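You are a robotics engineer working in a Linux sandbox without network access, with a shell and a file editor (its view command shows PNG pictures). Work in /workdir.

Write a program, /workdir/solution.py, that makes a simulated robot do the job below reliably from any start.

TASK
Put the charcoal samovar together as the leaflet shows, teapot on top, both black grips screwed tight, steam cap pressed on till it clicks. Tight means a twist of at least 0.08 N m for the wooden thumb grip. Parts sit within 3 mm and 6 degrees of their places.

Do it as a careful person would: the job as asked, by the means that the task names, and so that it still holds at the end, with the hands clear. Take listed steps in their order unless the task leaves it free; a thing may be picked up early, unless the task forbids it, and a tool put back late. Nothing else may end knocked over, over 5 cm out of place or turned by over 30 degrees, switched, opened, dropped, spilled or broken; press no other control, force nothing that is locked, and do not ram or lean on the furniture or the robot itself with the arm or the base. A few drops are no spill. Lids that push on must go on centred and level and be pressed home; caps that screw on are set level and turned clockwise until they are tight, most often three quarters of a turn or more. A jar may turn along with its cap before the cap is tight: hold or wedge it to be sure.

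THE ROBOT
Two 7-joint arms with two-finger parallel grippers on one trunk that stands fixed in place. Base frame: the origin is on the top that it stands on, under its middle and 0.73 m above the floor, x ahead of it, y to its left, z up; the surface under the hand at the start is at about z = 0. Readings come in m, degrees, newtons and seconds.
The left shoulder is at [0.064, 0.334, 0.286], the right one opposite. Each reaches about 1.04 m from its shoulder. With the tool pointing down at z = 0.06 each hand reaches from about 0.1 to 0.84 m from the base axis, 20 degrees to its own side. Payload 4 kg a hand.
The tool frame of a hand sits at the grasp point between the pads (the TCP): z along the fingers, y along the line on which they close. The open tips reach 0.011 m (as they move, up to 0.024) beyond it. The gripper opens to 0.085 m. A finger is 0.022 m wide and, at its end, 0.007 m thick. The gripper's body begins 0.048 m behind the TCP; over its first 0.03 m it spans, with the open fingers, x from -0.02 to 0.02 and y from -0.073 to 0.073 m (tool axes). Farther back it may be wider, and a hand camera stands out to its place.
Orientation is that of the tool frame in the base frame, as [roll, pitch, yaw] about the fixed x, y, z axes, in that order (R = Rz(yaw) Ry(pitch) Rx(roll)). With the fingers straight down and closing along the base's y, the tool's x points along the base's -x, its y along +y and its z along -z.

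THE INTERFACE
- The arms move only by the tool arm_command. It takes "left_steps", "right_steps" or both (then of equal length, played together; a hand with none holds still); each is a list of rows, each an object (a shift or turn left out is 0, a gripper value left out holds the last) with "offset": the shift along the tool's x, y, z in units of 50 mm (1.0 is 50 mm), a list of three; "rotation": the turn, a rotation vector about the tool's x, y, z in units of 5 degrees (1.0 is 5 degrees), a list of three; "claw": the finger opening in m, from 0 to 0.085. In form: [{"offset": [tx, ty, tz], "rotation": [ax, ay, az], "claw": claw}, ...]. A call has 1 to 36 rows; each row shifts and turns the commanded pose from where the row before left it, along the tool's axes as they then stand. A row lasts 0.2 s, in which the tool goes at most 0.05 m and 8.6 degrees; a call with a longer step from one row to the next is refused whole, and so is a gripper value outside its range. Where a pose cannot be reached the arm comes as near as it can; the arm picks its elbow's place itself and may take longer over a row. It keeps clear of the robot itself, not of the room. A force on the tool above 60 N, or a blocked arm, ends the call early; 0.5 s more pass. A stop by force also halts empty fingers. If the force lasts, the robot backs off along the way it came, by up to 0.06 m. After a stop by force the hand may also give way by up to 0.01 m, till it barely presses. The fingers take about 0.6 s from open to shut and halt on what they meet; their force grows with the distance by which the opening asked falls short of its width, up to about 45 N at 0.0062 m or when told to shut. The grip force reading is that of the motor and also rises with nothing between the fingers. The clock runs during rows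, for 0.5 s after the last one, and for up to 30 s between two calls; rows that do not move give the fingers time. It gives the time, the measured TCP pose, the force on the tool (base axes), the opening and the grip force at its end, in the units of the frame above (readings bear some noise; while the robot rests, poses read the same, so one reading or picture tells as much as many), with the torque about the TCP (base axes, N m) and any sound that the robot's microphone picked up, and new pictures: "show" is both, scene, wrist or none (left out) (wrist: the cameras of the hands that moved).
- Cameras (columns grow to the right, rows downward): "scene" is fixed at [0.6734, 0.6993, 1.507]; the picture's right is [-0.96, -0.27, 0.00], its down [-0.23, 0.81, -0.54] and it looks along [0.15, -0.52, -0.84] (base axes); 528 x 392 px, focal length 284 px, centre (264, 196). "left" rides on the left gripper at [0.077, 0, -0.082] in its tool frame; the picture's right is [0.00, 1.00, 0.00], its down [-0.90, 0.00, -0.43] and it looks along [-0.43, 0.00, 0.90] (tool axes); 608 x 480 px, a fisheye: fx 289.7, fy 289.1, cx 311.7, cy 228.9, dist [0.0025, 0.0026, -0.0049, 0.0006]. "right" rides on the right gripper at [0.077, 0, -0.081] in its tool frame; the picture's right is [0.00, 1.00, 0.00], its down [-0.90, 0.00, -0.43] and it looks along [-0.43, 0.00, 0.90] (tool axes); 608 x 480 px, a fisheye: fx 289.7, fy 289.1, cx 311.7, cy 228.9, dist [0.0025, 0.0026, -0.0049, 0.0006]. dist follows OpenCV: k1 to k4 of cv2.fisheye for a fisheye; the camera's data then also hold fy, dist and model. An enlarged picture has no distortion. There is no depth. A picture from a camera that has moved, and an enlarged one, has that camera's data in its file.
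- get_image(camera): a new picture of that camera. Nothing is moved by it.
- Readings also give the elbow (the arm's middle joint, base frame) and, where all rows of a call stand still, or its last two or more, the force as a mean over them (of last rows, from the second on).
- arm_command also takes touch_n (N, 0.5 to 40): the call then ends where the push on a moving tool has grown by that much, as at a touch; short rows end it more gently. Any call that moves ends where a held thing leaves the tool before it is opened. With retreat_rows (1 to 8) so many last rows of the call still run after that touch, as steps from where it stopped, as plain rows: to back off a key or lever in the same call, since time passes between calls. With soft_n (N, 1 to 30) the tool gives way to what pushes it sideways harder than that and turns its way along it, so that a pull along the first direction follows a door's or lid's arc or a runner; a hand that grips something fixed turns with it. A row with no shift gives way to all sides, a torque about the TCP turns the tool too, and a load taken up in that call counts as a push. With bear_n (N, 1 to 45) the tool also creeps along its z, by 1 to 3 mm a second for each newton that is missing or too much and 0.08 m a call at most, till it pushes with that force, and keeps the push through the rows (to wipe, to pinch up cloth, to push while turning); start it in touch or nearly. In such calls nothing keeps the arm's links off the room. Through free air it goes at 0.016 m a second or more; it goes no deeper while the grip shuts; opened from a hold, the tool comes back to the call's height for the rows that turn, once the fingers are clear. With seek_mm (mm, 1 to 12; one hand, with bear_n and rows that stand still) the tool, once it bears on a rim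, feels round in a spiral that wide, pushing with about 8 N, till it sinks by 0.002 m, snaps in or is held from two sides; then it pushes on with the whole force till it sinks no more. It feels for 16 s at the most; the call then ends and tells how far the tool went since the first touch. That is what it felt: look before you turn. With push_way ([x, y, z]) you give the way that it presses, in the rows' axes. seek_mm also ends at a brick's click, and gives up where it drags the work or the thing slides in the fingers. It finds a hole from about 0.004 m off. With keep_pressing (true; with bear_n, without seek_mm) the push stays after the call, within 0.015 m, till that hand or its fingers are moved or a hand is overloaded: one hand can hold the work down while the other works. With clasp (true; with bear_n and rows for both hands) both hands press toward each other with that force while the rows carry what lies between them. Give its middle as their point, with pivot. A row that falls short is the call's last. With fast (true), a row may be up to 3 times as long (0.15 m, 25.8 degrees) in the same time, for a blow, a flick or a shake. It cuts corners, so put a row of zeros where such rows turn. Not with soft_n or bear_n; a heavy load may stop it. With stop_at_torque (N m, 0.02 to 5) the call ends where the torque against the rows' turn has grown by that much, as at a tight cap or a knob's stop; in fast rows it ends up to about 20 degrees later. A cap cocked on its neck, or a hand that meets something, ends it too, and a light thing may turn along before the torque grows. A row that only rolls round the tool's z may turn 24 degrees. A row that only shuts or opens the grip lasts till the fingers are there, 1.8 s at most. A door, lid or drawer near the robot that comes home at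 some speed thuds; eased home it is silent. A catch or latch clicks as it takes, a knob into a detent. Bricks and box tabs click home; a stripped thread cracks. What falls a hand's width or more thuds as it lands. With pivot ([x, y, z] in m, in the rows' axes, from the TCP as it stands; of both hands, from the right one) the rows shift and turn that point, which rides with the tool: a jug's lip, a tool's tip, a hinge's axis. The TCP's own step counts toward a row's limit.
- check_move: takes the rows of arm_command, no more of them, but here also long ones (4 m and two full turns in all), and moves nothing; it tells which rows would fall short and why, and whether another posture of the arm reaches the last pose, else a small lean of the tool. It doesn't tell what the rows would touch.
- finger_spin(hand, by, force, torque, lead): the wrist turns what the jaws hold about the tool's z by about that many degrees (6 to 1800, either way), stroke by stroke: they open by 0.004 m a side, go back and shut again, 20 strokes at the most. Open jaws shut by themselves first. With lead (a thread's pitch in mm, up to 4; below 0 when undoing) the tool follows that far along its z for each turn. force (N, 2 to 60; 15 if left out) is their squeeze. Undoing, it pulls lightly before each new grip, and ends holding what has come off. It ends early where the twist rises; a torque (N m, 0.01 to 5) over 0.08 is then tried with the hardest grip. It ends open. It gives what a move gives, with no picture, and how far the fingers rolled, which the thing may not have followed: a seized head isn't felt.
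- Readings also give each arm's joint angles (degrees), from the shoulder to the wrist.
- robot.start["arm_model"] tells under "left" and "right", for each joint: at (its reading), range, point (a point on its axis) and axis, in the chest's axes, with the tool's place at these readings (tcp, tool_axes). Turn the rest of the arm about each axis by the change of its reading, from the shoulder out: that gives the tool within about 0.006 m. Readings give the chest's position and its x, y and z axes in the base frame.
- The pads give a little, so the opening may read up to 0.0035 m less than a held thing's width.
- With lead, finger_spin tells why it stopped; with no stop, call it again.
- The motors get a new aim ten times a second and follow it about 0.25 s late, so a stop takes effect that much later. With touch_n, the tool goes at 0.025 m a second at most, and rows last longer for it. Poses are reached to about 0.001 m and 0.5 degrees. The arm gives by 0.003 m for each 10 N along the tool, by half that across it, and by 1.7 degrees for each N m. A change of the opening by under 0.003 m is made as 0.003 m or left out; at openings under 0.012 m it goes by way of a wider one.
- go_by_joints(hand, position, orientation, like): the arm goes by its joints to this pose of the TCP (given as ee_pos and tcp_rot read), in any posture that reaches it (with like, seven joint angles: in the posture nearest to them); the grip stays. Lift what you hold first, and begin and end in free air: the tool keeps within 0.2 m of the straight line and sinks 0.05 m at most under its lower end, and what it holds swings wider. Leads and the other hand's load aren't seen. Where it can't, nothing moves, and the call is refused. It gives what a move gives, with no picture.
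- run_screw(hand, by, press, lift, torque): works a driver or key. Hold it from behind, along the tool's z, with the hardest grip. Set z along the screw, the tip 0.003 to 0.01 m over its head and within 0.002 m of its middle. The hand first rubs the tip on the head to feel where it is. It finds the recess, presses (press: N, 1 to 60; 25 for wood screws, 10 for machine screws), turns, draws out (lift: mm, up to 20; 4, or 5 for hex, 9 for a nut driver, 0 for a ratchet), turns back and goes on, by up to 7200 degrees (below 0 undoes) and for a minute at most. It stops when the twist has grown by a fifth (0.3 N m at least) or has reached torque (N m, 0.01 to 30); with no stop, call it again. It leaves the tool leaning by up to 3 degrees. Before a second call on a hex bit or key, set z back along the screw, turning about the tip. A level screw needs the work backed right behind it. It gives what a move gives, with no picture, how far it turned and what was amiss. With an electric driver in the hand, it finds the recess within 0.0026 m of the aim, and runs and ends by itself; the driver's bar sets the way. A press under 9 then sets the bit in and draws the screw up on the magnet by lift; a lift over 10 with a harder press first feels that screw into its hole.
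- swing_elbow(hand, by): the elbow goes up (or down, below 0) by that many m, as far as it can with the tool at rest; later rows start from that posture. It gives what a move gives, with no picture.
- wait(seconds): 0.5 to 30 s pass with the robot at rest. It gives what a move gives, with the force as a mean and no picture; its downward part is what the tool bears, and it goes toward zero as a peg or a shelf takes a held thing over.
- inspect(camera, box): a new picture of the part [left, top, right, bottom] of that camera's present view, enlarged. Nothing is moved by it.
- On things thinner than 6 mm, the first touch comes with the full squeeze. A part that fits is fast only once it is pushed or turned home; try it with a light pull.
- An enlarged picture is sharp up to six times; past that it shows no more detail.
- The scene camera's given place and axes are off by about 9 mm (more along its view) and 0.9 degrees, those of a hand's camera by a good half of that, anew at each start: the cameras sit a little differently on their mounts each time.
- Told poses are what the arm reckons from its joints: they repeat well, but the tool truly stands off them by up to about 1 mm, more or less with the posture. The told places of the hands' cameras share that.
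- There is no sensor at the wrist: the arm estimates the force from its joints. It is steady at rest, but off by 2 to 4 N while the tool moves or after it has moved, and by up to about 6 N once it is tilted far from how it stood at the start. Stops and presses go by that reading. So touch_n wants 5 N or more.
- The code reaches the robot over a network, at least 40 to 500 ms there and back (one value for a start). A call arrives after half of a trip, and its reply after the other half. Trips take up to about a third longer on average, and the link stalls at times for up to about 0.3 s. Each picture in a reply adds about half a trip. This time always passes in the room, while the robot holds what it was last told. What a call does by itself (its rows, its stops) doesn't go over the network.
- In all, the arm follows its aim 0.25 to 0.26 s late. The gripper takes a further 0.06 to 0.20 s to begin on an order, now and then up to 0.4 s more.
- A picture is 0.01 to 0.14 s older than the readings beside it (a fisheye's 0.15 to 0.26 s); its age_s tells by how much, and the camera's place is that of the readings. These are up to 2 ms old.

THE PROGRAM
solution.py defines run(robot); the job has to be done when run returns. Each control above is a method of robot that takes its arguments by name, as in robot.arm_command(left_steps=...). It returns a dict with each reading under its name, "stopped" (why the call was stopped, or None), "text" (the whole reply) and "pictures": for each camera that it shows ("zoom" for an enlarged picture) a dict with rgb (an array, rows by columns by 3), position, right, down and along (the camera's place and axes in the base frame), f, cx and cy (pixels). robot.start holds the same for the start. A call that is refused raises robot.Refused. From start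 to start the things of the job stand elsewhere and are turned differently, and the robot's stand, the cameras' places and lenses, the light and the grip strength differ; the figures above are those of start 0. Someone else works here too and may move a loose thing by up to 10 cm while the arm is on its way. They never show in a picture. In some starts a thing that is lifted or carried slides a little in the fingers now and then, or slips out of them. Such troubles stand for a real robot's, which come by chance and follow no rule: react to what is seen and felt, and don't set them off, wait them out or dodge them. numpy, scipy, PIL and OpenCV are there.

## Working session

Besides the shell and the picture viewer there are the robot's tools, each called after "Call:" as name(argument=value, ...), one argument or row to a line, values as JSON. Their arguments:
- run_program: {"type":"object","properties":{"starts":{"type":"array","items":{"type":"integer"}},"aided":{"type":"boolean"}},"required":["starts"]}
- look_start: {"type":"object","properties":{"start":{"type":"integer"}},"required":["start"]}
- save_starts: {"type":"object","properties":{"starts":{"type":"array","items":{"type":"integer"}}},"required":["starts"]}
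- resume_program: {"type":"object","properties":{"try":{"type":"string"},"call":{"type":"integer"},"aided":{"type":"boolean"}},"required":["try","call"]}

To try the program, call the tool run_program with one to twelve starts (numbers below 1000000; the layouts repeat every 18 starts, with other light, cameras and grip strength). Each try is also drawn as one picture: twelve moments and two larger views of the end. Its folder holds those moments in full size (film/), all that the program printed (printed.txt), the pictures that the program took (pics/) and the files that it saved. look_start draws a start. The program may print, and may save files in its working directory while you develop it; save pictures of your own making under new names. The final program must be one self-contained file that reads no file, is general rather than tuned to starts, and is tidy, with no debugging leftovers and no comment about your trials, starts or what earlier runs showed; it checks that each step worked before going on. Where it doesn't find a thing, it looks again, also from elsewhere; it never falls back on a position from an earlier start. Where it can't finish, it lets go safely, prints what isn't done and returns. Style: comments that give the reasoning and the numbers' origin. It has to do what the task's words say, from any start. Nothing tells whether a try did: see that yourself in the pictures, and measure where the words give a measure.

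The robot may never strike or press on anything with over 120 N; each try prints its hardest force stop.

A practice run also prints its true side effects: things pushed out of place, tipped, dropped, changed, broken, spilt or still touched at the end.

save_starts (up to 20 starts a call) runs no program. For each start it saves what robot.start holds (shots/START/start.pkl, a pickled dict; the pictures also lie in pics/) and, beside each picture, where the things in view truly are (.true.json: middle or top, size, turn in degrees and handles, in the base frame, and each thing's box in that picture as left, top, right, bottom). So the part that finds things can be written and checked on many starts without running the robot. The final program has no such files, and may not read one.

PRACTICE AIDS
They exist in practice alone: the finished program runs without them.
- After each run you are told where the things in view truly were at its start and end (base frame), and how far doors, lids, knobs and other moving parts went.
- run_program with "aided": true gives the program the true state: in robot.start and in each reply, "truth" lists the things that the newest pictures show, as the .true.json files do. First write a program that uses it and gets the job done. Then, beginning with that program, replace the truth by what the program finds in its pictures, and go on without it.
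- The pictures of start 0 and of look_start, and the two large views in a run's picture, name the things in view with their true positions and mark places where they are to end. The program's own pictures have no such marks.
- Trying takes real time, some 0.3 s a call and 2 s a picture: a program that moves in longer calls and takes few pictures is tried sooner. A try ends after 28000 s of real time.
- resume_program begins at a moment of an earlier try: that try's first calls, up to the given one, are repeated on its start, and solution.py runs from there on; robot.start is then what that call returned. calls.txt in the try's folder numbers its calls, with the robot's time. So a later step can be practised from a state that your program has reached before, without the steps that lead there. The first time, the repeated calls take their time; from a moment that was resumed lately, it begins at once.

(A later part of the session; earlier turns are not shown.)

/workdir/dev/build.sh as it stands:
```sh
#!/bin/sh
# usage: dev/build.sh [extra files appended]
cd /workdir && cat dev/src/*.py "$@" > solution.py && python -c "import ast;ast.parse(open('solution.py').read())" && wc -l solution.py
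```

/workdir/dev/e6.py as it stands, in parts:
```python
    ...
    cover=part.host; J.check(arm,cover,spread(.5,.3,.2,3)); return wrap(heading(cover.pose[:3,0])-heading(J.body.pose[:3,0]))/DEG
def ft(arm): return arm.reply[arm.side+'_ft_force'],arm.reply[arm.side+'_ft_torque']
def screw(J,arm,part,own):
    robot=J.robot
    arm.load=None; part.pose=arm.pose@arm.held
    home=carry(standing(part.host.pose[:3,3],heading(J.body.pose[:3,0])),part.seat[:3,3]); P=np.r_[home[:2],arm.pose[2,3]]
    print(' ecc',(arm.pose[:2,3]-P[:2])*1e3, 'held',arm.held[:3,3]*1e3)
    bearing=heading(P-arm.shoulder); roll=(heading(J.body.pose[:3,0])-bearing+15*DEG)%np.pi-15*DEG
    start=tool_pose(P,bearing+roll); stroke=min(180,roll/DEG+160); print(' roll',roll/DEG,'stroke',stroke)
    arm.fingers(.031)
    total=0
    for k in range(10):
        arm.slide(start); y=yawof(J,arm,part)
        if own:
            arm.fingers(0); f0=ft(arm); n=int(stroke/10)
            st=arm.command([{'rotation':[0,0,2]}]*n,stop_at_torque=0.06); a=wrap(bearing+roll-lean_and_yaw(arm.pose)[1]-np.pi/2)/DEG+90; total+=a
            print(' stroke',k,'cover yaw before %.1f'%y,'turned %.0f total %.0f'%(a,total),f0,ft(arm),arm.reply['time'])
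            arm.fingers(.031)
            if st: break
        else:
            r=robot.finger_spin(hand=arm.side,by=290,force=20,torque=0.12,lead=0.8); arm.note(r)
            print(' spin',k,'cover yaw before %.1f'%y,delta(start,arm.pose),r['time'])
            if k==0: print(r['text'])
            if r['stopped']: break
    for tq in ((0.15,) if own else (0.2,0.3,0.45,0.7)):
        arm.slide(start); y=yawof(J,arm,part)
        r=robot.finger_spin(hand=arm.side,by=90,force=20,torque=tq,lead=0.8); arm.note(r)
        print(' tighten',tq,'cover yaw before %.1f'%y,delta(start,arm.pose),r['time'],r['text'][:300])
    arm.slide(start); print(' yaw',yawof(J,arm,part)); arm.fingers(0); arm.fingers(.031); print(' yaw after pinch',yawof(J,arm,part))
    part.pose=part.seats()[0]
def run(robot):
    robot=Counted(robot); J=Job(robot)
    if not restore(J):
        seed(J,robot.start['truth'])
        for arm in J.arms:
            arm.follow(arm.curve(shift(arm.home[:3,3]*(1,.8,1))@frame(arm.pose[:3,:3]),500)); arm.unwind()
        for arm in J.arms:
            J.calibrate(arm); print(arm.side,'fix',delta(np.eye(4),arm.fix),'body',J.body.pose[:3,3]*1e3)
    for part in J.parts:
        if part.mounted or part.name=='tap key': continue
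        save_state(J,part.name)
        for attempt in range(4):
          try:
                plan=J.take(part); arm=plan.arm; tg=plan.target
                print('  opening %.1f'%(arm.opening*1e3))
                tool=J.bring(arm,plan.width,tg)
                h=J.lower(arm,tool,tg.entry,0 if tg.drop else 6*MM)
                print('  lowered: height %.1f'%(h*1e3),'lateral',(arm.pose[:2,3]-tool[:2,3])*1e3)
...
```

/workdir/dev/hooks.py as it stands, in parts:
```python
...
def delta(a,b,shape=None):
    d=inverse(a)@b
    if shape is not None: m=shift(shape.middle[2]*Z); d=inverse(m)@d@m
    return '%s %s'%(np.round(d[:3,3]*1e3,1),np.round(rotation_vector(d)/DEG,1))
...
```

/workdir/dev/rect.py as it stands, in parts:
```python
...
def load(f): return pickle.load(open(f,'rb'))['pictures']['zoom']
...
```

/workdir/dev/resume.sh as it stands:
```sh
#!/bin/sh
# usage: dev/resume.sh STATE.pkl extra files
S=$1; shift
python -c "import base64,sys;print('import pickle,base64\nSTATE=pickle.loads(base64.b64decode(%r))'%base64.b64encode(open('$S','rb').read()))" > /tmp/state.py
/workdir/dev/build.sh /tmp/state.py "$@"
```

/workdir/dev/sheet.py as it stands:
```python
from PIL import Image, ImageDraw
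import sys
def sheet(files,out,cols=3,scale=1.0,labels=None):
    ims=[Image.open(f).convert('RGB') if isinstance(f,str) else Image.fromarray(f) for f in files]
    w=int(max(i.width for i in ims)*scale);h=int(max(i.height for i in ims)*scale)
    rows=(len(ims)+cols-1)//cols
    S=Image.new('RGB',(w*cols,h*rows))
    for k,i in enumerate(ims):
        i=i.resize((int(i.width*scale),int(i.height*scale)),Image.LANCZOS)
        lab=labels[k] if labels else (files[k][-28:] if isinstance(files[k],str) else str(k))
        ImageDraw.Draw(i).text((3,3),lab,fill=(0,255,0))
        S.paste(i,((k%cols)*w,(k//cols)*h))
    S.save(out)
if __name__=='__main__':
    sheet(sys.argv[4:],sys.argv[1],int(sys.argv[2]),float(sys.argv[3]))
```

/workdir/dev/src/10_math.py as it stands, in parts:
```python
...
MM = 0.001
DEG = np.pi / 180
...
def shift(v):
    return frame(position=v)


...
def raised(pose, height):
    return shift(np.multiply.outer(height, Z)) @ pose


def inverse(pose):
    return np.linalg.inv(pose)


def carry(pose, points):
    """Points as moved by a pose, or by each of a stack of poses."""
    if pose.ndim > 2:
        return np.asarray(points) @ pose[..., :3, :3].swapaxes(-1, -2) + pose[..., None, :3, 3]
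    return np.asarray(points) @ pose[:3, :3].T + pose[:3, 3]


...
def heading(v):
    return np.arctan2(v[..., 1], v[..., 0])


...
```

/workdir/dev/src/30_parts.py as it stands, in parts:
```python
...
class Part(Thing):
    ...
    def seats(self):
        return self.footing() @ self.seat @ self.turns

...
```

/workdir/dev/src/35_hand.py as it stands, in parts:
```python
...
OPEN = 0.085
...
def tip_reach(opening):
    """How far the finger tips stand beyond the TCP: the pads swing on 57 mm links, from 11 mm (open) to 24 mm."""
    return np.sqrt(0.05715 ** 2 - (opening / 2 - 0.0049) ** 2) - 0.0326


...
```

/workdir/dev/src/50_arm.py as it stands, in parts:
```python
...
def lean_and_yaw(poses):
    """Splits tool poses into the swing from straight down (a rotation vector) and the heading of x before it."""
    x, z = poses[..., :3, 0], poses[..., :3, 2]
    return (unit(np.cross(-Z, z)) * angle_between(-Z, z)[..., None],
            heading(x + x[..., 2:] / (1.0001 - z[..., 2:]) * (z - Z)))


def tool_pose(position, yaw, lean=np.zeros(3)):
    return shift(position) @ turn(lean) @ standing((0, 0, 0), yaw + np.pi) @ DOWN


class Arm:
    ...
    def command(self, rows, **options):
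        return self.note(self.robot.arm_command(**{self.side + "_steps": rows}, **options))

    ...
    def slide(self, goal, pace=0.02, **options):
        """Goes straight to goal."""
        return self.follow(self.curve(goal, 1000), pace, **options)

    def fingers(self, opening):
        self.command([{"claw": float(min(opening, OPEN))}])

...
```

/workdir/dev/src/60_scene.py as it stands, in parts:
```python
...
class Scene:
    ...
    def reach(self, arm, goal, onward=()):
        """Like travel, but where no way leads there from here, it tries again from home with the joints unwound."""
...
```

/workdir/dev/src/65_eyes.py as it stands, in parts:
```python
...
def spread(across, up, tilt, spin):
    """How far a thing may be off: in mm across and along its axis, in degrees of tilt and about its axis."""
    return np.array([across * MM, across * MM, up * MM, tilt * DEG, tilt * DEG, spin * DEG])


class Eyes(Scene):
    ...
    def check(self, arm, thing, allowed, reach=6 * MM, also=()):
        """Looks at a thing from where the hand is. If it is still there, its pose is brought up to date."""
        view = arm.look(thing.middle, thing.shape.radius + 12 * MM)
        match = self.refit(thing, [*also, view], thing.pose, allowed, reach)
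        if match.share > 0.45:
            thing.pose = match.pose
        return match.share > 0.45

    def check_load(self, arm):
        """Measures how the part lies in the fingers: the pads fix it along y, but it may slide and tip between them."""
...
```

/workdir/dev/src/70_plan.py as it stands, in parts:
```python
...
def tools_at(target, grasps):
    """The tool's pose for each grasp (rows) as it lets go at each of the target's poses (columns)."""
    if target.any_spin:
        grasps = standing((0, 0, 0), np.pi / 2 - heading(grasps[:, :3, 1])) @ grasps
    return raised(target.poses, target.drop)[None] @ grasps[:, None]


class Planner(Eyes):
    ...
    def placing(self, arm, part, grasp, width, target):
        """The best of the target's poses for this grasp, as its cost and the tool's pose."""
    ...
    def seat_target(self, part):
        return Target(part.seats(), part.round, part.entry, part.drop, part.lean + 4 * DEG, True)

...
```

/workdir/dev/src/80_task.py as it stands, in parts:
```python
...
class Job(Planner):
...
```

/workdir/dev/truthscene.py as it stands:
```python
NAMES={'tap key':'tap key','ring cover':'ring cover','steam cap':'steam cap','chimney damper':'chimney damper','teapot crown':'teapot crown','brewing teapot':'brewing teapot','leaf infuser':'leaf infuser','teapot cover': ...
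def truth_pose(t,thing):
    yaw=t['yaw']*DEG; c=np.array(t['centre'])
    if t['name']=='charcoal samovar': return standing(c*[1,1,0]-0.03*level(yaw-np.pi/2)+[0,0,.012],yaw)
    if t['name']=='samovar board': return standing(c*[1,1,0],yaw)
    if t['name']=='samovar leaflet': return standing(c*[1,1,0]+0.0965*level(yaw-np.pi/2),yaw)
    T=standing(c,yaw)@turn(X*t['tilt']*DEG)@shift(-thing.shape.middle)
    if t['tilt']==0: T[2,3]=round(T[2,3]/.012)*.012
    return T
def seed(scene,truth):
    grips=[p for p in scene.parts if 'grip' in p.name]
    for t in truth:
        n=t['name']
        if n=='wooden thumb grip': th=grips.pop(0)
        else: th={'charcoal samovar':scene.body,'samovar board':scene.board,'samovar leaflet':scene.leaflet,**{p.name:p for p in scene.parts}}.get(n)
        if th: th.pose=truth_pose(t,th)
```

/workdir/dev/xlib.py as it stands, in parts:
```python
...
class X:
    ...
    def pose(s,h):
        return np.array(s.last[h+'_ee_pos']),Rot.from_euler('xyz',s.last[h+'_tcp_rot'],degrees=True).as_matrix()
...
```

```bash
cd /workdir; export OMP_NUM_THREADS=1
python - <<'E'
s=open('/workdir/dev/e6.py').read()
s=s[s.index('def run(robot)'):]
s='''def ft(arm): return arm.reply[arm.side+'_ft_force'],arm.reply[arm.side+'_ft_torque']
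def tests(J):
    robot=J.robot; arm=J.arms[1]; cover,lg,rg,cap=J.parts[1:5]
    arm.fingers(0); top=carry(cap.pose,17.5*MM*Z)
    T=tool_pose(top+(tip_reach(0)+3*MM)*Z,lean_and_yaw(arm.pose)[1]); arm.slide(T)
    arm.slide(raised(T,-15*MM),1*MM,touch_n=7); print('  touch cap top at',(arm.pose[2,3]-T[2,3])*1e3+3)
    for f in (10,15,20,25,30,35,40,45):
        arm.command([{}]*5,bear_n=f); print('  bear',f,(arm.pose[:3,3]-T[:3,3])*1e3+[0,0,3],ft(arm))
        if 'click' in arm.reply['text']: print(arm.reply['text'][-300:]); break
    arm.slide(raised(T,45*MM)); arm.fingers(OPEN)
    J.check(arm,cap,spread(2,3,2,0)); print('CAP',delta(cap.seats()[0],cap.pose))
    for g in (lg,rg):
        P=carry(g.pose,11*MM*Z)+tip_reach(.023)*Z; bearing=heading(P-arm.shoulder); start=tool_pose(P,bearing+90*DEG)
        arm.slide(raised(arm.pose,.02)); arm.slide(raised(start,.05)); J.check(arm,g,spread(2,1,.2,0)); print(g.name,g.pose[:3,3]*1e3)
        start[:2,3]=g.pose[:2,3]
        arm.fingers(.031); arm.slide(start)
        if g is lg:
            for k in range(5):
                arm.fingers(0); f0=ft(arm); arm.command([{'rotation':[0,0,4]}]*9+[{}]); print(' stroke',k,f0,ft(arm),arm.reply['right_gripper_force'],delta(start,arm.pose)); arm.fingers(.031); arm.slide(start)
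            J.check(arm,g,spread(2,1,.2,0)); print(g.name,g.pose[:3,3]*1e3)
        arm.fingers(0); base=None
        for k in range(40 if g is lg else 10):
            arm.command([{'rotation':[0,0,.8 if g is lg else .4]},{}]); print('  ',k,ft(arm),arm.opening,delta(start,arm.pose))
            tz=arm.reply['right_ft_torque'][2]
            if k==1: base=tz
            if k>1 and abs(tz-base)>.2: break
        arm.fingers(.031); J.check(arm,g,spread(2,1,.2,0)); print(g.name,g.pose[:3,3]*1e3)
        arm.slide(raised(arm.pose,.05))
    arm.fingers(OPEN)
    J.check(arm,cover,spread(1,1,.3,3))
_bring=Job.bring
def bring(self,arm,width,target):
    part,lift=arm.load,target.entry+15*MM
    if part.name!='brewing teapot': return _bring(self,arm,width,target)
    tool=self.placing(arm,part,inverse(arm.held),width,target)[1]
    side=raised(tool,lift)@shift(0.1*Y*np.sign((arm.shoulder-tool[:3,3])@tool[:3,1]))
    print('reach',self.reach(arm,side,[raised(tool,lift),tool])); self.check_load(arm)
    self.check(arm,part.host,spread(1.5,.5,.3,0))
    tool=tools_at(self.seat_target(part),inverse(arm.held)[None])[0,0]; arm.slide(raised(tool,lift)); self.check_load(arm)
    return tools_at(self.seat_target(part),inverse(arm.held)[None])[0,0]
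Job.bring=bring
'''+s.replace("    for part in J.parts:\n","    tests(J)\n    for part in J.parts:\n")
open('/workdir/dev/e7.py','w').write(s)
E
dev/resume.sh runs/013_start11/state_170_chimney_damper.pkl dev/truthscene.py dev/hooks.py dev/e7.py; sed -n '168,172p' runs/013_start11/calls.txt
```

```text
1238 solution.py
168 455.1 s arm_command
169 456.6 s arm_command
170 456.7 s inspect
171 457.8 s check_move
172 461.7 s arm_command
```

Call:
resume_program(
  try="013_start11",
  call=170,
  aided=true,
)

```text
start 11: the program ran to its end; ended at 805 s after 196 calls; force stops 0; side effects: none; picture: runs/014_start11/film.png
truly, at the start (base frame, m): charcoal samovar middle [0.476, -0.045, 0.112], turned 131.0 degrees; tap key middle [0.701, -0.183, 0.042], turned 73.0 degrees; ring cover middle [0.572, -0.247, 0.025], turned 134.0 degrees; chimney damper middle [0.766, -0.361, 0.025], turned -1.0 degrees; teapot crown middle [0.28, 0.23, 0.035], turned 126.0 degrees; brewing teapot middle [0.203, 0.161, 0.045], turned 132.0 degrees; leaf infuser middle [0.263, 0.006, 0.031], turned -32.0 degrees; teapot cover middle [0.22, 0.34, 0.027], turned 53.0 degrees; wooden thumb grip middle [0.793, -0.184, 0.025], turned 92.0 degrees; wooden thumb grip middle [0.649, -0.159, 0.025], turned 165.0 degrees; steam cap middle [0.6, -0.423, 0.021], turned 168.0 degrees; samovar leaflet middle [0.403, -0.541, 0.133], turned 127.0 degrees; samovar board middle [0.449, -0.04, 0.018], turned 134.0 degrees
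truly, at the end (base frame, m): charcoal samovar middle [0.475, -0.045, 0.112], turned 130.0 degrees; tap key middle [0.701, -0.183, 0.042], turned 73.0 degrees; ring cover middle [0.451, -0.066, 0.184], turned 128.0 degrees; chimney damper middle [0.452, -0.065, 0.217], turned -5.0 degrees; teapot crown middle [0.45, -0.065, 0.22], turned 130.0 degrees; brewing teapot middle [0.45, -0.065, 0.27], turned 130.0 degrees; leaf infuser middle [0.449, -0.065, 0.285], turned -36.0 degrees; teapot cover middle [0.449, -0.064, 0.311], turned 55.0 degrees; wooden thumb grip middle [0.485, -0.109, 0.196], turned 143.0 degrees; wooden thumb grip middle [0.417, -0.023, 0.196], turned 158.0 degrees; steam cap middle [0.495, -0.032, 0.192], turned 158.0 degrees; samovar leaflet middle [0.403, -0.541, 0.133], turned 127.0 degrees
.2] [-0.1 -0.1  0.2]
t 658 cpu 9 PLAN teapot crown right cost 1.01 w 58 lean 0 tip [-0.  0. 34.] seat
  013_teapot_crown share 0.71 len 3025 d [-0.3 -0.3 -0. ] [-0.  -0.1 -0. ]
  opening 57.9
  014_held_teapot_crown share 0.56 len 2201 d [ 0.3  0.1 -0. ] [ 0.   0.2 -0. ]
  015_samovar_body share 0.61 len 826 d [ 0.1  0.6 -0.1] [-0.3  0.2  0. ]
    t 685.9 right STOP stopped in row 19 (right hand): the force on the tool changed by as much as was asked; the [] F [-0.4, -0.2, 0.6] op 0.0579
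  lowered: height -0.9 lateral [0.09 0.61]
  016_teapot_crown share 0.58 len 2329 d [0.9 0.6 0.3] [0.8 0.4 0. ]
  SEATED [ 1.5  0.1 -0.7] [ 0.4  0.  -0. ]
t 691 cpu 12 PLAN brewing teapot right cost 1.05 w 10 lean 0 tip [-60.   0.  19.] seat
  017_brewing_teapot share 0.71 len 1735 d [ 1.7 -0.7  0.3] [ 0.5 -0.4 -0.4]
  opening 9.9
reach True
  018_held_brewing_teapot share 0.66 len 987 d [-1.2  0.1 -0.4] [-0.4 -0.8  0.3]
  019_teapot_crown share 0.58 len 1564 d [-0.2  0.1 -0.3] [ 0.3 -0.1  0. ]
  020_held_brewing_teapot share 0.69 len 1039 d [-0.1  0.2 -0.1] [-0.1 -0.1 -0.1]
    t 718.8 right STOP stopped in row 12 (right hand): the force on the tool changed by as much as was asked; the [] F [0.7, 0.7, -0.1] op 0.0099
  lowered: height -2.3 lateral [ 0.29 -1.25]
  021_brewing_teapot share 0.71 len 1673 d [1.8 0.5 0. ] [-0.3  0.  -0.2]
  SEATED [ 1.   0.8 -1.8] [-0.5 -0.5 -0.1]
t 724 cpu 14 PLAN leaf infuser right cost 4.14 w 51 lean 0 tip [-0. -0. 32.] seat
  022_leaf_infuser share 0.73 len 2227 d [-0.5  0.5  0.2] [ 0.   0.3 -0. ]
  opening 50.9
  023_held_leaf_infuser share 0.81 len 2335 d [ 0.8 -0.2  0.2] [-0.4  0.1 -0. ]
  024_brewing_teapot share 0.67 len 3044 d [ 0.   0.4 -0.5] [ 0.3  0.1 -0.1]
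  lowered: height -0.3 lateral [0.3  0.45]
  025_leaf_infuser share 0.85 len 2313 d [-0.3 -0.3  0.4] [-0.4 -0.7  0. ]
  SEATED [-0.3  0.5  0.1] [-0.  -0.4 -0.1]
t 761 cpu 19 PLAN teapot cover right cost 1.50 w 14 lean 0 tip [-0. -0. 18.] seat
  026_teapot_cover share 0.91 len 1925 d [-0.  -0.4  0.5] [0.1 0.1 0. ]
  opening 14.1
  027_held_teapot_cover share 0.81 len 1286 d [-0.2  0.2  0.1] [-0.1  0.  -0. ]
  028_leaf_infuser share 0.83 len 1947 d [0.2 0.2 0.1] [-0.1 -0.5  0. ]
    t 789.4 right STOP stopped in row 11 (right hand): the force on the tool changed by as much as was asked; the [] F [0.4, 0.5, 1.1] op 0.0141
  lowered: height -0.6 lateral [0.21 0.3 ]
  029_teapot_cover share 0.68 len 1443 d [-0.5  0.8  0.4] [ 0.6 -0.1  0. ]
  SEATED [-0.1  0.7 -0.1] [ 0.2 -0.1 -0.1]
```

```bash
cd /workdir; head -120 runs/014_start11/printed.txt | cut -c1-200
```

```text
    t 456.7 left STOP  ['5.77 times; it has an f, cx and cy of its own: '] F [-0.7, -0.8, 0.3] op 0.0851
    t 456.7 right STOP  ['5.77 times; it has an f, cx and cy of its own: '] F [0.2, 0.1, -1.4] op 0.0851
    t 464.9 right STOP stopped in row 9 (right hand): the force on the tool changed by as much as was asked; the  [] F [0.2, -0.5, 1.8] op 0.0
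  touch cap top at -0.010821236017896751
  bear 10 [ 0.56  0.26 -0.11] ([-1.5, -2.0, 11.0], [0.03, 0.2, 0.22])
  bear 15 [ 0.56  0.26 -0.21] ([-1.5, -1.9, 15.0], [-0.07, 0.21, 0.22])
  bear 20 [ 1.56  0.76 -0.51] ([-2.6, -0.8, 19.9], [-0.39, 0.29, 0.31])
    t 471.6 right STOP  ['heard: snap'] F [-3.3, -1.5, 24.8] op 0.0
  bear 25 [ 1.76  1.16 -1.51] ([-3.3, -1.5, 24.8], [-0.3, 0.22, 0.22])
  bear 30 [ 2.56  1.96 -1.41] ([-3.0, 0.3, 30.7], [-0.36, 0.24, 0.22])
  bear 35 [ 3.76  2.86 -1.41] ([-1.9, -0.7, 35.7], [-0.45, 0.12, 0.17])
  bear 40 [ 4.46  3.46 -1.51] ([-1.4, -0.9, 39.4], [-0.29, 0.17, 0.07])
  bear 45 [ 5.26  4.06 -1.81] ([-2.4, -0.3, 44.6], [-0.04, 0.06, 0.12])
  001_steam_cap share 0.84 len 991 d [-0.   0.  -1.1] [ 0.  0. -0.]
CAP [-0.2 -0.1  0. ] [ 0.1 -0.4 30.1]
  002_left_thumb_grip share 0.83 len 1536 d [-0.1  2.3 -0.1] [-0. -0.  0.]
left thumb grip [ 485.95 -109.05  184.86]
 stroke 0 ([1.4, 1.0, 0.9], [-0.25, 0.24, 0.36]) ([0.2, 1.4, 0.1], [-0.11, 0.2, 0.08]) 26.7 [ 0.   0.3 -0.2] [  0.    0.5 179.9]
 stroke 1 ([0.4, -0.2, 0.1], [-0.05, 0.12, 0.1]) ([2.0, 0.0, -0.1], [-0.05, 0.17, 0.12]) 26.6 [ 0.1  0.6 -0.3] [  -0.2   -0.2 -179.8]
 stroke 2 ([0.7, 0.8, -0.2], [-0.09, 0.34, 0.05]) ([0.6, 0.6, -0.1], [-0.07, 0.16, 0.1]) 27.2 [0.6 0.  0.1] [   0.3    0.2 -179.9]
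 stroke 3 ([0.3, 1.8, -0.3], [-0.41, 0.01, 0.07]) ([0.4, 0.7, 0.5], [-0.22, 0.23, 0.08]) 27.0 [ 0.1  0.4 -0.2] [  0.2   0.2 179.9]
 stroke 4 ([0.6, -0.1, -0.5], [0.09, 0.11, 0.11]) ([0.4, 0.8, 0.1], [-0.08, 0.01, 0.17]) 26.4 [ 0.3 -0.  -0.1] [   0.2    0.2 -180. ]
  003_left_thumb_grip share 0.81 len 1488 d [-0.4  0.4 -1.8] [ 0.  -0.1  0. ]
left thumb grip [ 485.91 -109.59  183.02]
   0 ([0.4, -0.2, 0.7], [-0.01, -0.05, 0.02]) 0.0224 [ 0.1  0.3 -0.2] [0.1 0.1 4.1]
   1 ([0.4, 1.5, -0.4], [-0.23, 0.05, 0.14]) 0.0224 [ 0.1  0.4 -0.2] [0.1 0.1 8. ]
   2 ([0.9, 1.1, -0.5], [-0.18, 0.31, 0.16]) 0.0224 [ 0.1  0.4 -0.2] [ 0.1  0.1 12.1]
   3 ([-0.1, 0.1, 0.5], [0.02, -0.03, 0.02]) 0.0224 [-0.   0.4 -0.2] [ 0.1  0.1 16.1]
   4 ([-0.2, -0.1, 0.0], [-0.09, -0.09, 0.01]) 0.0224 [-0.   0.4 -0.1] [ 0.1  0.1 20.1]
   5 ([0.6, -0.8, -0.7], [0.16, 0.14, 0.08]) 0.0224 [ 0.2  0.5 -0.2] [ 0.1  0.1 24.1]
   6 ([0.5, 0.7, 0.2], [-0.1, 0.18, 0.08]) 0.0224 [ 0.2  0.5 -0.2] [ 0.1  0.1 27.9]
   7 ([0.7, 0.6, -0.1], [-0.07, 0.12, 0.07]) 0.0224 [ 0.4  0.4 -0.2] [ 0.2 -0.2 32.2]
   8 ([-0.1, 0.8, -0.5], [-0.08, -0.02, 0.04]) 0.0224 [ 0.3  0.3 -0.2] [ 0.2 -0.2 35.9]
   9 ([-0.1, -0.2, 0.7], [0.02, 0.05, 0.07]) 0.0224 [ 0.3  0.4 -0.2] [ 0.2 -0.2 40. ]
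   10 ([0.2, 0.5, -0.1], [-0.11, 0.05, 0.14]) 0.0224 [ 0.2  0.4 -0.2] [ 0.2 -0.2 44.1]
   11 ([-0.1, 0.0, 0.0], [0.02, 0.03, 0.03]) 0.0224 [ 0.   0.3 -0.2] [ 0.2 -0.1 48.2]
   12 ([0.7, -0.1, 0.2], [-0.05, -0.02, 0.1]) 0.0224 [ 0.   0.3 -0.2] [ 0.2 -0.1 52. ]
   13 ([0.8, -0.3, -0.9], [-0.07, 0.16, 0.11]) 0.0224 [ 0.   0.3 -0.2] [ 0.2 -0.1 56. ]
   14 ([0.0, 0.9, -0.5], [-0.17, 0.32, -0.06]) 0.0224 [-0.1  0.1 -0.1] [ 0.2 -0.1 59.9]
   15 ([-1.0, 0.6, -0.5], [-0.08, 0.05, 0.11]) 0.0224 [-0.3 -0.4  0. ] [ 0.1 -0.  64.1]
   16 ([-2.7, -1.5, 1.3], [-0.23, -0.07, 0.16]) 0.0224 [-0.1 -0.1  0. ] [ 0.4 -0.1 67.8]
   17 ([-3.5, 0.1, 0.4], [-0.2, -0.02, 0.11]) 0.0224 [-0.2 -0.2  0. ] [ 0.4 -0.2 72.1]
   18 ([-2.8, -1.3, 0.6], [0.04, 0.09, 0.26]) 0.0224 [ 0.1 -0.6  0. ] [ 0.3 -0.2 76.1]
   19 ([-2.6, -0.6, 0.7], [-0.08, 0.06, 0.32]) 0.0224 [ 0.  -0.4  0. ] [ 0.4 -0.3 79.7]
   20 ([-1.9, -1.1, 0.5], [-0.1, 0.18, 0.34]) 0.0227 [-0.1 -0.5  0. ] [ 0.4 -0.3 83.6]
   21 ([-0.6, -1.1, -0.4], [0.0, 0.12, 0.08]) 0.0227 [-0.1  0.1  0. ] [ 0.2 -0.3 87.8]
   22 ([-0.8, -0.8, 0.2], [0.05, 0.21, 0.26]) 0.0227 [-0.2 -0.5  0. ] [ 0.2 -0.4 91.7]
   23 ([-0.5, -2.7, -0.4], [0.05, 0.19, 0.24]) 0.0227 [-0.6  0.3 -0.2] [-0.1 -0.3 96.1]
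   24 ([-0.5, -2.8, -0.1], [-0.04, -0.01, 0.11]) 0.0227 [-0.8  0.6 -0.2] [ 0.1 -0.1 99.8]
   25 ([0.0, -3.2, -0.5], [-0.33, 0.14, 0.16]) 0.0224 [-1.2  0.5 -0.1] [ -0.1  -0.3 103.7]
   26 ([-0.6, -3.3, 1.0], [-0.22, 0.1, 0.17]) 0.0227 [-1.5  0.2  0. ] [ -0.3  -0.4 107.5]
   27 ([1.2, -4.3, -0.1], [-0.18, 0.13, 0.48]) 0.0227 [-1.9 -0.  -0.1] [ -0.4  -0.4 112. ]
  004_left_thumb_grip share 0.80 len 1426 d [ 2.3  6.1 -0.4] [-0.2 -0.  -0. ]
left thumb grip [ 479.84 -111.77  182.67]
  005_right_thumb_grip share 0.13 len 237 d [-0.4 -5.8 -0.6] [-0.1 -0.  -0. ]
right thumb grip [417.28 -23.63 182.58]
   0 ([0.2, 0.9, 1.1], [-0.2, -0.12, 0.23]) 0.0227 [ 0.3  0.8 -0.1] [-0.2  0.2  1.8]
   1 ([3.2, 1.1, 0.2], [-0.09, 0.2, 0.25]) 0.0227 [ 0.6  0.9 -0.1] [-0.3  0.1  3.7]
   2 ([0.2, 2.3, -0.1], [-0.08, -0.16, 0.28]) 0.0224 [ 0.4  1.  -0.1] [0.1 0.4 5.5]
   3 ([1.5, 2.4, -0.1], [-0.12, 0.15, 0.38]) 0.0224 [ 0.6  1.  -0.2] [0.1 0.1 7.3]
   4 ([2.9, 1.7, 0.6], [-0.05, 0.08, 0.39]) 0.0227 [ 0.3  0.9 -0.2] [-0.1  0.1  9.4]
   5 ([1.8, 2.6, 0.0], [0.08, -0.18, 0.38]) 0.0227 [ 0.5  1.3 -0.3] [-0.   0.3 11.5]
   6 ([3.0, 3.4, 0.5], [-0.08, -0.02, 0.26]) 0.0227 [ 0.3  1.2 -0.3] [-0.2 -0.  13.6]
   7 ([3.5, 2.8, -0.3], [-0.28, 0.09, 0.29]) 0.0227 [ 0.3  1.2 -0.3] [-0.1  0.1 15.5]
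   8 ([3.4, 1.2, -1.2], [-0.01, 0.23, 0.27]) 0.0227 [ 0.   1.1 -0.4] [-0.3  0.2 17.4]
   9 ([2.9, 2.0, 0.5], [-0.05, 0.05, 0.21]) 0.0227 [ 0.1  1.  -0.4] [-0.2  0.3 19.3]
  006_right_thumb_grip share 0.82 len 1520 d [ 0.5 -0.7  0.3] [ 0.  -0.1 -0. ]
right thumb grip [417.45 -22.83 182.88]
  007_ring_cover share 0.65 len 1386 d [-0.3 -0.2 -0. ] [0.1 0.1 3.5]
t 622 cpu 5 PLAN chimney damper right cost 1.86 w 14 lean 10 tip [ 6. -2. 15.] seat
  008_chimney_damper share 0.04 len 84 d [-4.3  6.1  0.1] [-0.1 -0.1  0. ]
TROUBLE chimney damper it is no longer where it was
t 628 cpu 6 PLAN chimney damper right cost 1.74 w 14 lean 10 tip [ 6. -2. 15.] seat
  009_chimney_damper share 0.87 len 1947 d [-0.3 -0.1  0.4] [-0.  -0.1  0. ]
  opening 14.1
  010_held_chimney_damper share 0.84 len 1386 d [ 0.8 -0.2 -0. ] [-0.1  0.1 -0. ]
  011_samovar_body share 0.71 len 1130 d [0.4 0.  0. ] [-0.1 -0.  -0.7]
    t 653.0 right STOP stopped in row 12 (right hand): the force on the tool changed by as much as was asked; the [] F [0.9, -0.5, -0.2] op 0.0141
  lowered: height -0.7 lateral [-0.1   0.74]
  012_chimney_damper share 0.64 len 1432 d [-0.2  0.2  0.4] [ 0.1 -0.1 -0. ]
  SEATED [-0.3  0.8 -0.2] [-0.1 -0.1  0.2]
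t 658 cpu 9 PLAN teapot crown right cost 1.01 w 58 lean 0 tip [-0.  0. 34.] seat
  013_teapot_crown share 0.71 len 3025 d [-0.3 -0.3 -0. ] [-0.  -0.1 -0. ]
  opening 57.9
  014_held_teapot_crown share 0.56 len 2201 d [ 0.3  0.1 -0. ] [ 0.   0.2 -0. ]
  015_samovar_body share 0.61 len 826 d [ 0.1  0.6 -0.1] [-0.3  0.2  0. ]
    t 685.9 right STOP stopped in row 19 (right hand): the force on the tool changed by as much as was asked; the [] F [-0.4, -0.2, 0.6] op 0.0579
  lowered: height -0.9 lateral [0.09 0.61]
  016_teapot_crown share 0.58 len 2329 d [0.9 0.6 0.3] [0.8 0.4 0. ]
  SEATED [ 1.5  0.1 -0.7] [ 0.4  0.  -0. ]
t 691 cpu 12 PLAN brewing teapot right cost 1.05 w 10 lean 0 tip [-60.   0.  19.] seat
  017_brewing_teapot share 0.71 len 1735 d [ 1.7 -0.7  0.3] [ 0.5 -0.4 -0.4]
  opening 9.9
reach True
  018_held_brewing_teapot share 0.66 len 987 d [-1.2  0.1 -0.4] [-0.4 -0.8  0.3]
  019_teapot_crown share 0.58 len 1564 d [-0.2  0.1 -0.3] [ 0.3 -0.1  0. ]
  020_held_brewing_teapot share 0.69 len 1039 d [-0.1  0.2 -0.1] [-0.1 -0.1 -0.1]
    t 718.8 right STOP stopped in row 12 (right hand): the force on the tool changed by as much as was asked; the [] F [0.7, 0.7, -0.1] op 0.0099
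  lowered: height -2.3 lateral [ 0.29 -1.25]
  021_brewing_teapot share 0.71 len 1673 d [1.8 0.5 0. ] [-0.3  0.  -0.2]
  SEATED [ 1.   0.8 -1.8] [-0.5 -0.5 -0.1]
t 724 cpu 14 PLAN leaf infuser right cost 4.14 w 51 lean 0 tip [-0. -0. 32.] seat
  022_leaf_infuser share 0.73 len 2227 d [-0.5  0.5  0.2] [ 0.   0.3 -0. ]
  opening 50.9
  023_held_leaf_infuser share 0.81 len 2335 d [ 0.8 -0.2  0.2] [-0.4  0.1 -0. ]
  024_brewing_teapot share 0.67 len 3044 d [ 0.   0.4 -0.5] [ 0.3  0.1 -0.1]
  lowered: height -0.3 lateral [0.3  0.45]
  025_leaf_infuser share 0.85 len 2313 d [-0.3 -0.3  0.4] [-0.4 -0.7  0. ]
  SEATED [-0.3  0.5  0.1] [-0.  -0.4 -0.1]
t 761 cpu 19 PLAN teapot cover right cost 1.50 w 14 lean 0 tip [-0. -0. 18.] seat
  026_teapot_cover share 0.91 len 1925 d [-0.  -0.4  0.5] [0.1 0.1 0. ]
  opening 14.1
  027_held_teapot_cover share 0.81 len 1286 d [-0.2  0.2  0.1] [-0.1  0.  -0. ]
  028_leaf_infuser share 0.83 len 1947 d [0.2 0.2 0.1] [-0.1 -0.5  0. ]
    t 789.4 right STOP stopped in row 11 (right hand): the force on the tool changed by as much as was asked; the [] F [0.4, 0.5, 1.1] op 0.0141
  lowered: height -0.6 lateral [0.21 0.3 ]
  029_teapot_cover share 0.68 len 1443 d [-0.5  0.8  0.4] [ 0.6 -0.1  0. ]
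  SEATED [-0.1  0.7 -0.1] [ 0.2 -0.1 -0.1]
```

```bash
cd /workdir; export OMP_NUM_THREADS=1
python - <<'E'
import pickle
d=pickle.load(open('shots/3/start.pkl','rb')); p=d['pictures']['left']; print({k:(v if k!='rgb' else v.shape) for k,v in p.items()})
E
python dev/sheet.py viz/a.png 3 1 shots/3/pics/000_left.png shots/3/pics/000_right.png shots/13/pics/000_right.png shots/8/pics/000_right.png runs/009_start0/right_leaf.png runs/009_start8/right_home.png
```

```text
{'position': array([0.346 , 0.1803, 0.4446]), 'right': array([ 7.e-04,  1.e+00, -8.e-04]), 'down': array([ 9.027e-01, -4.000e-04,  4.303e-01]), 'along': array([ 0.4303, -0.001 , -0.9027]), 'f': 289.7, 'cx': 311.7, 'cy': 228.9, 'fy': 289.1, 'dist': array([ 0.0025,  0.0026, -0.0049,  0.0006]), 'model': 'fisheye', 'age_s': 0.223, 'rgb': (480, 608, 3)}
```

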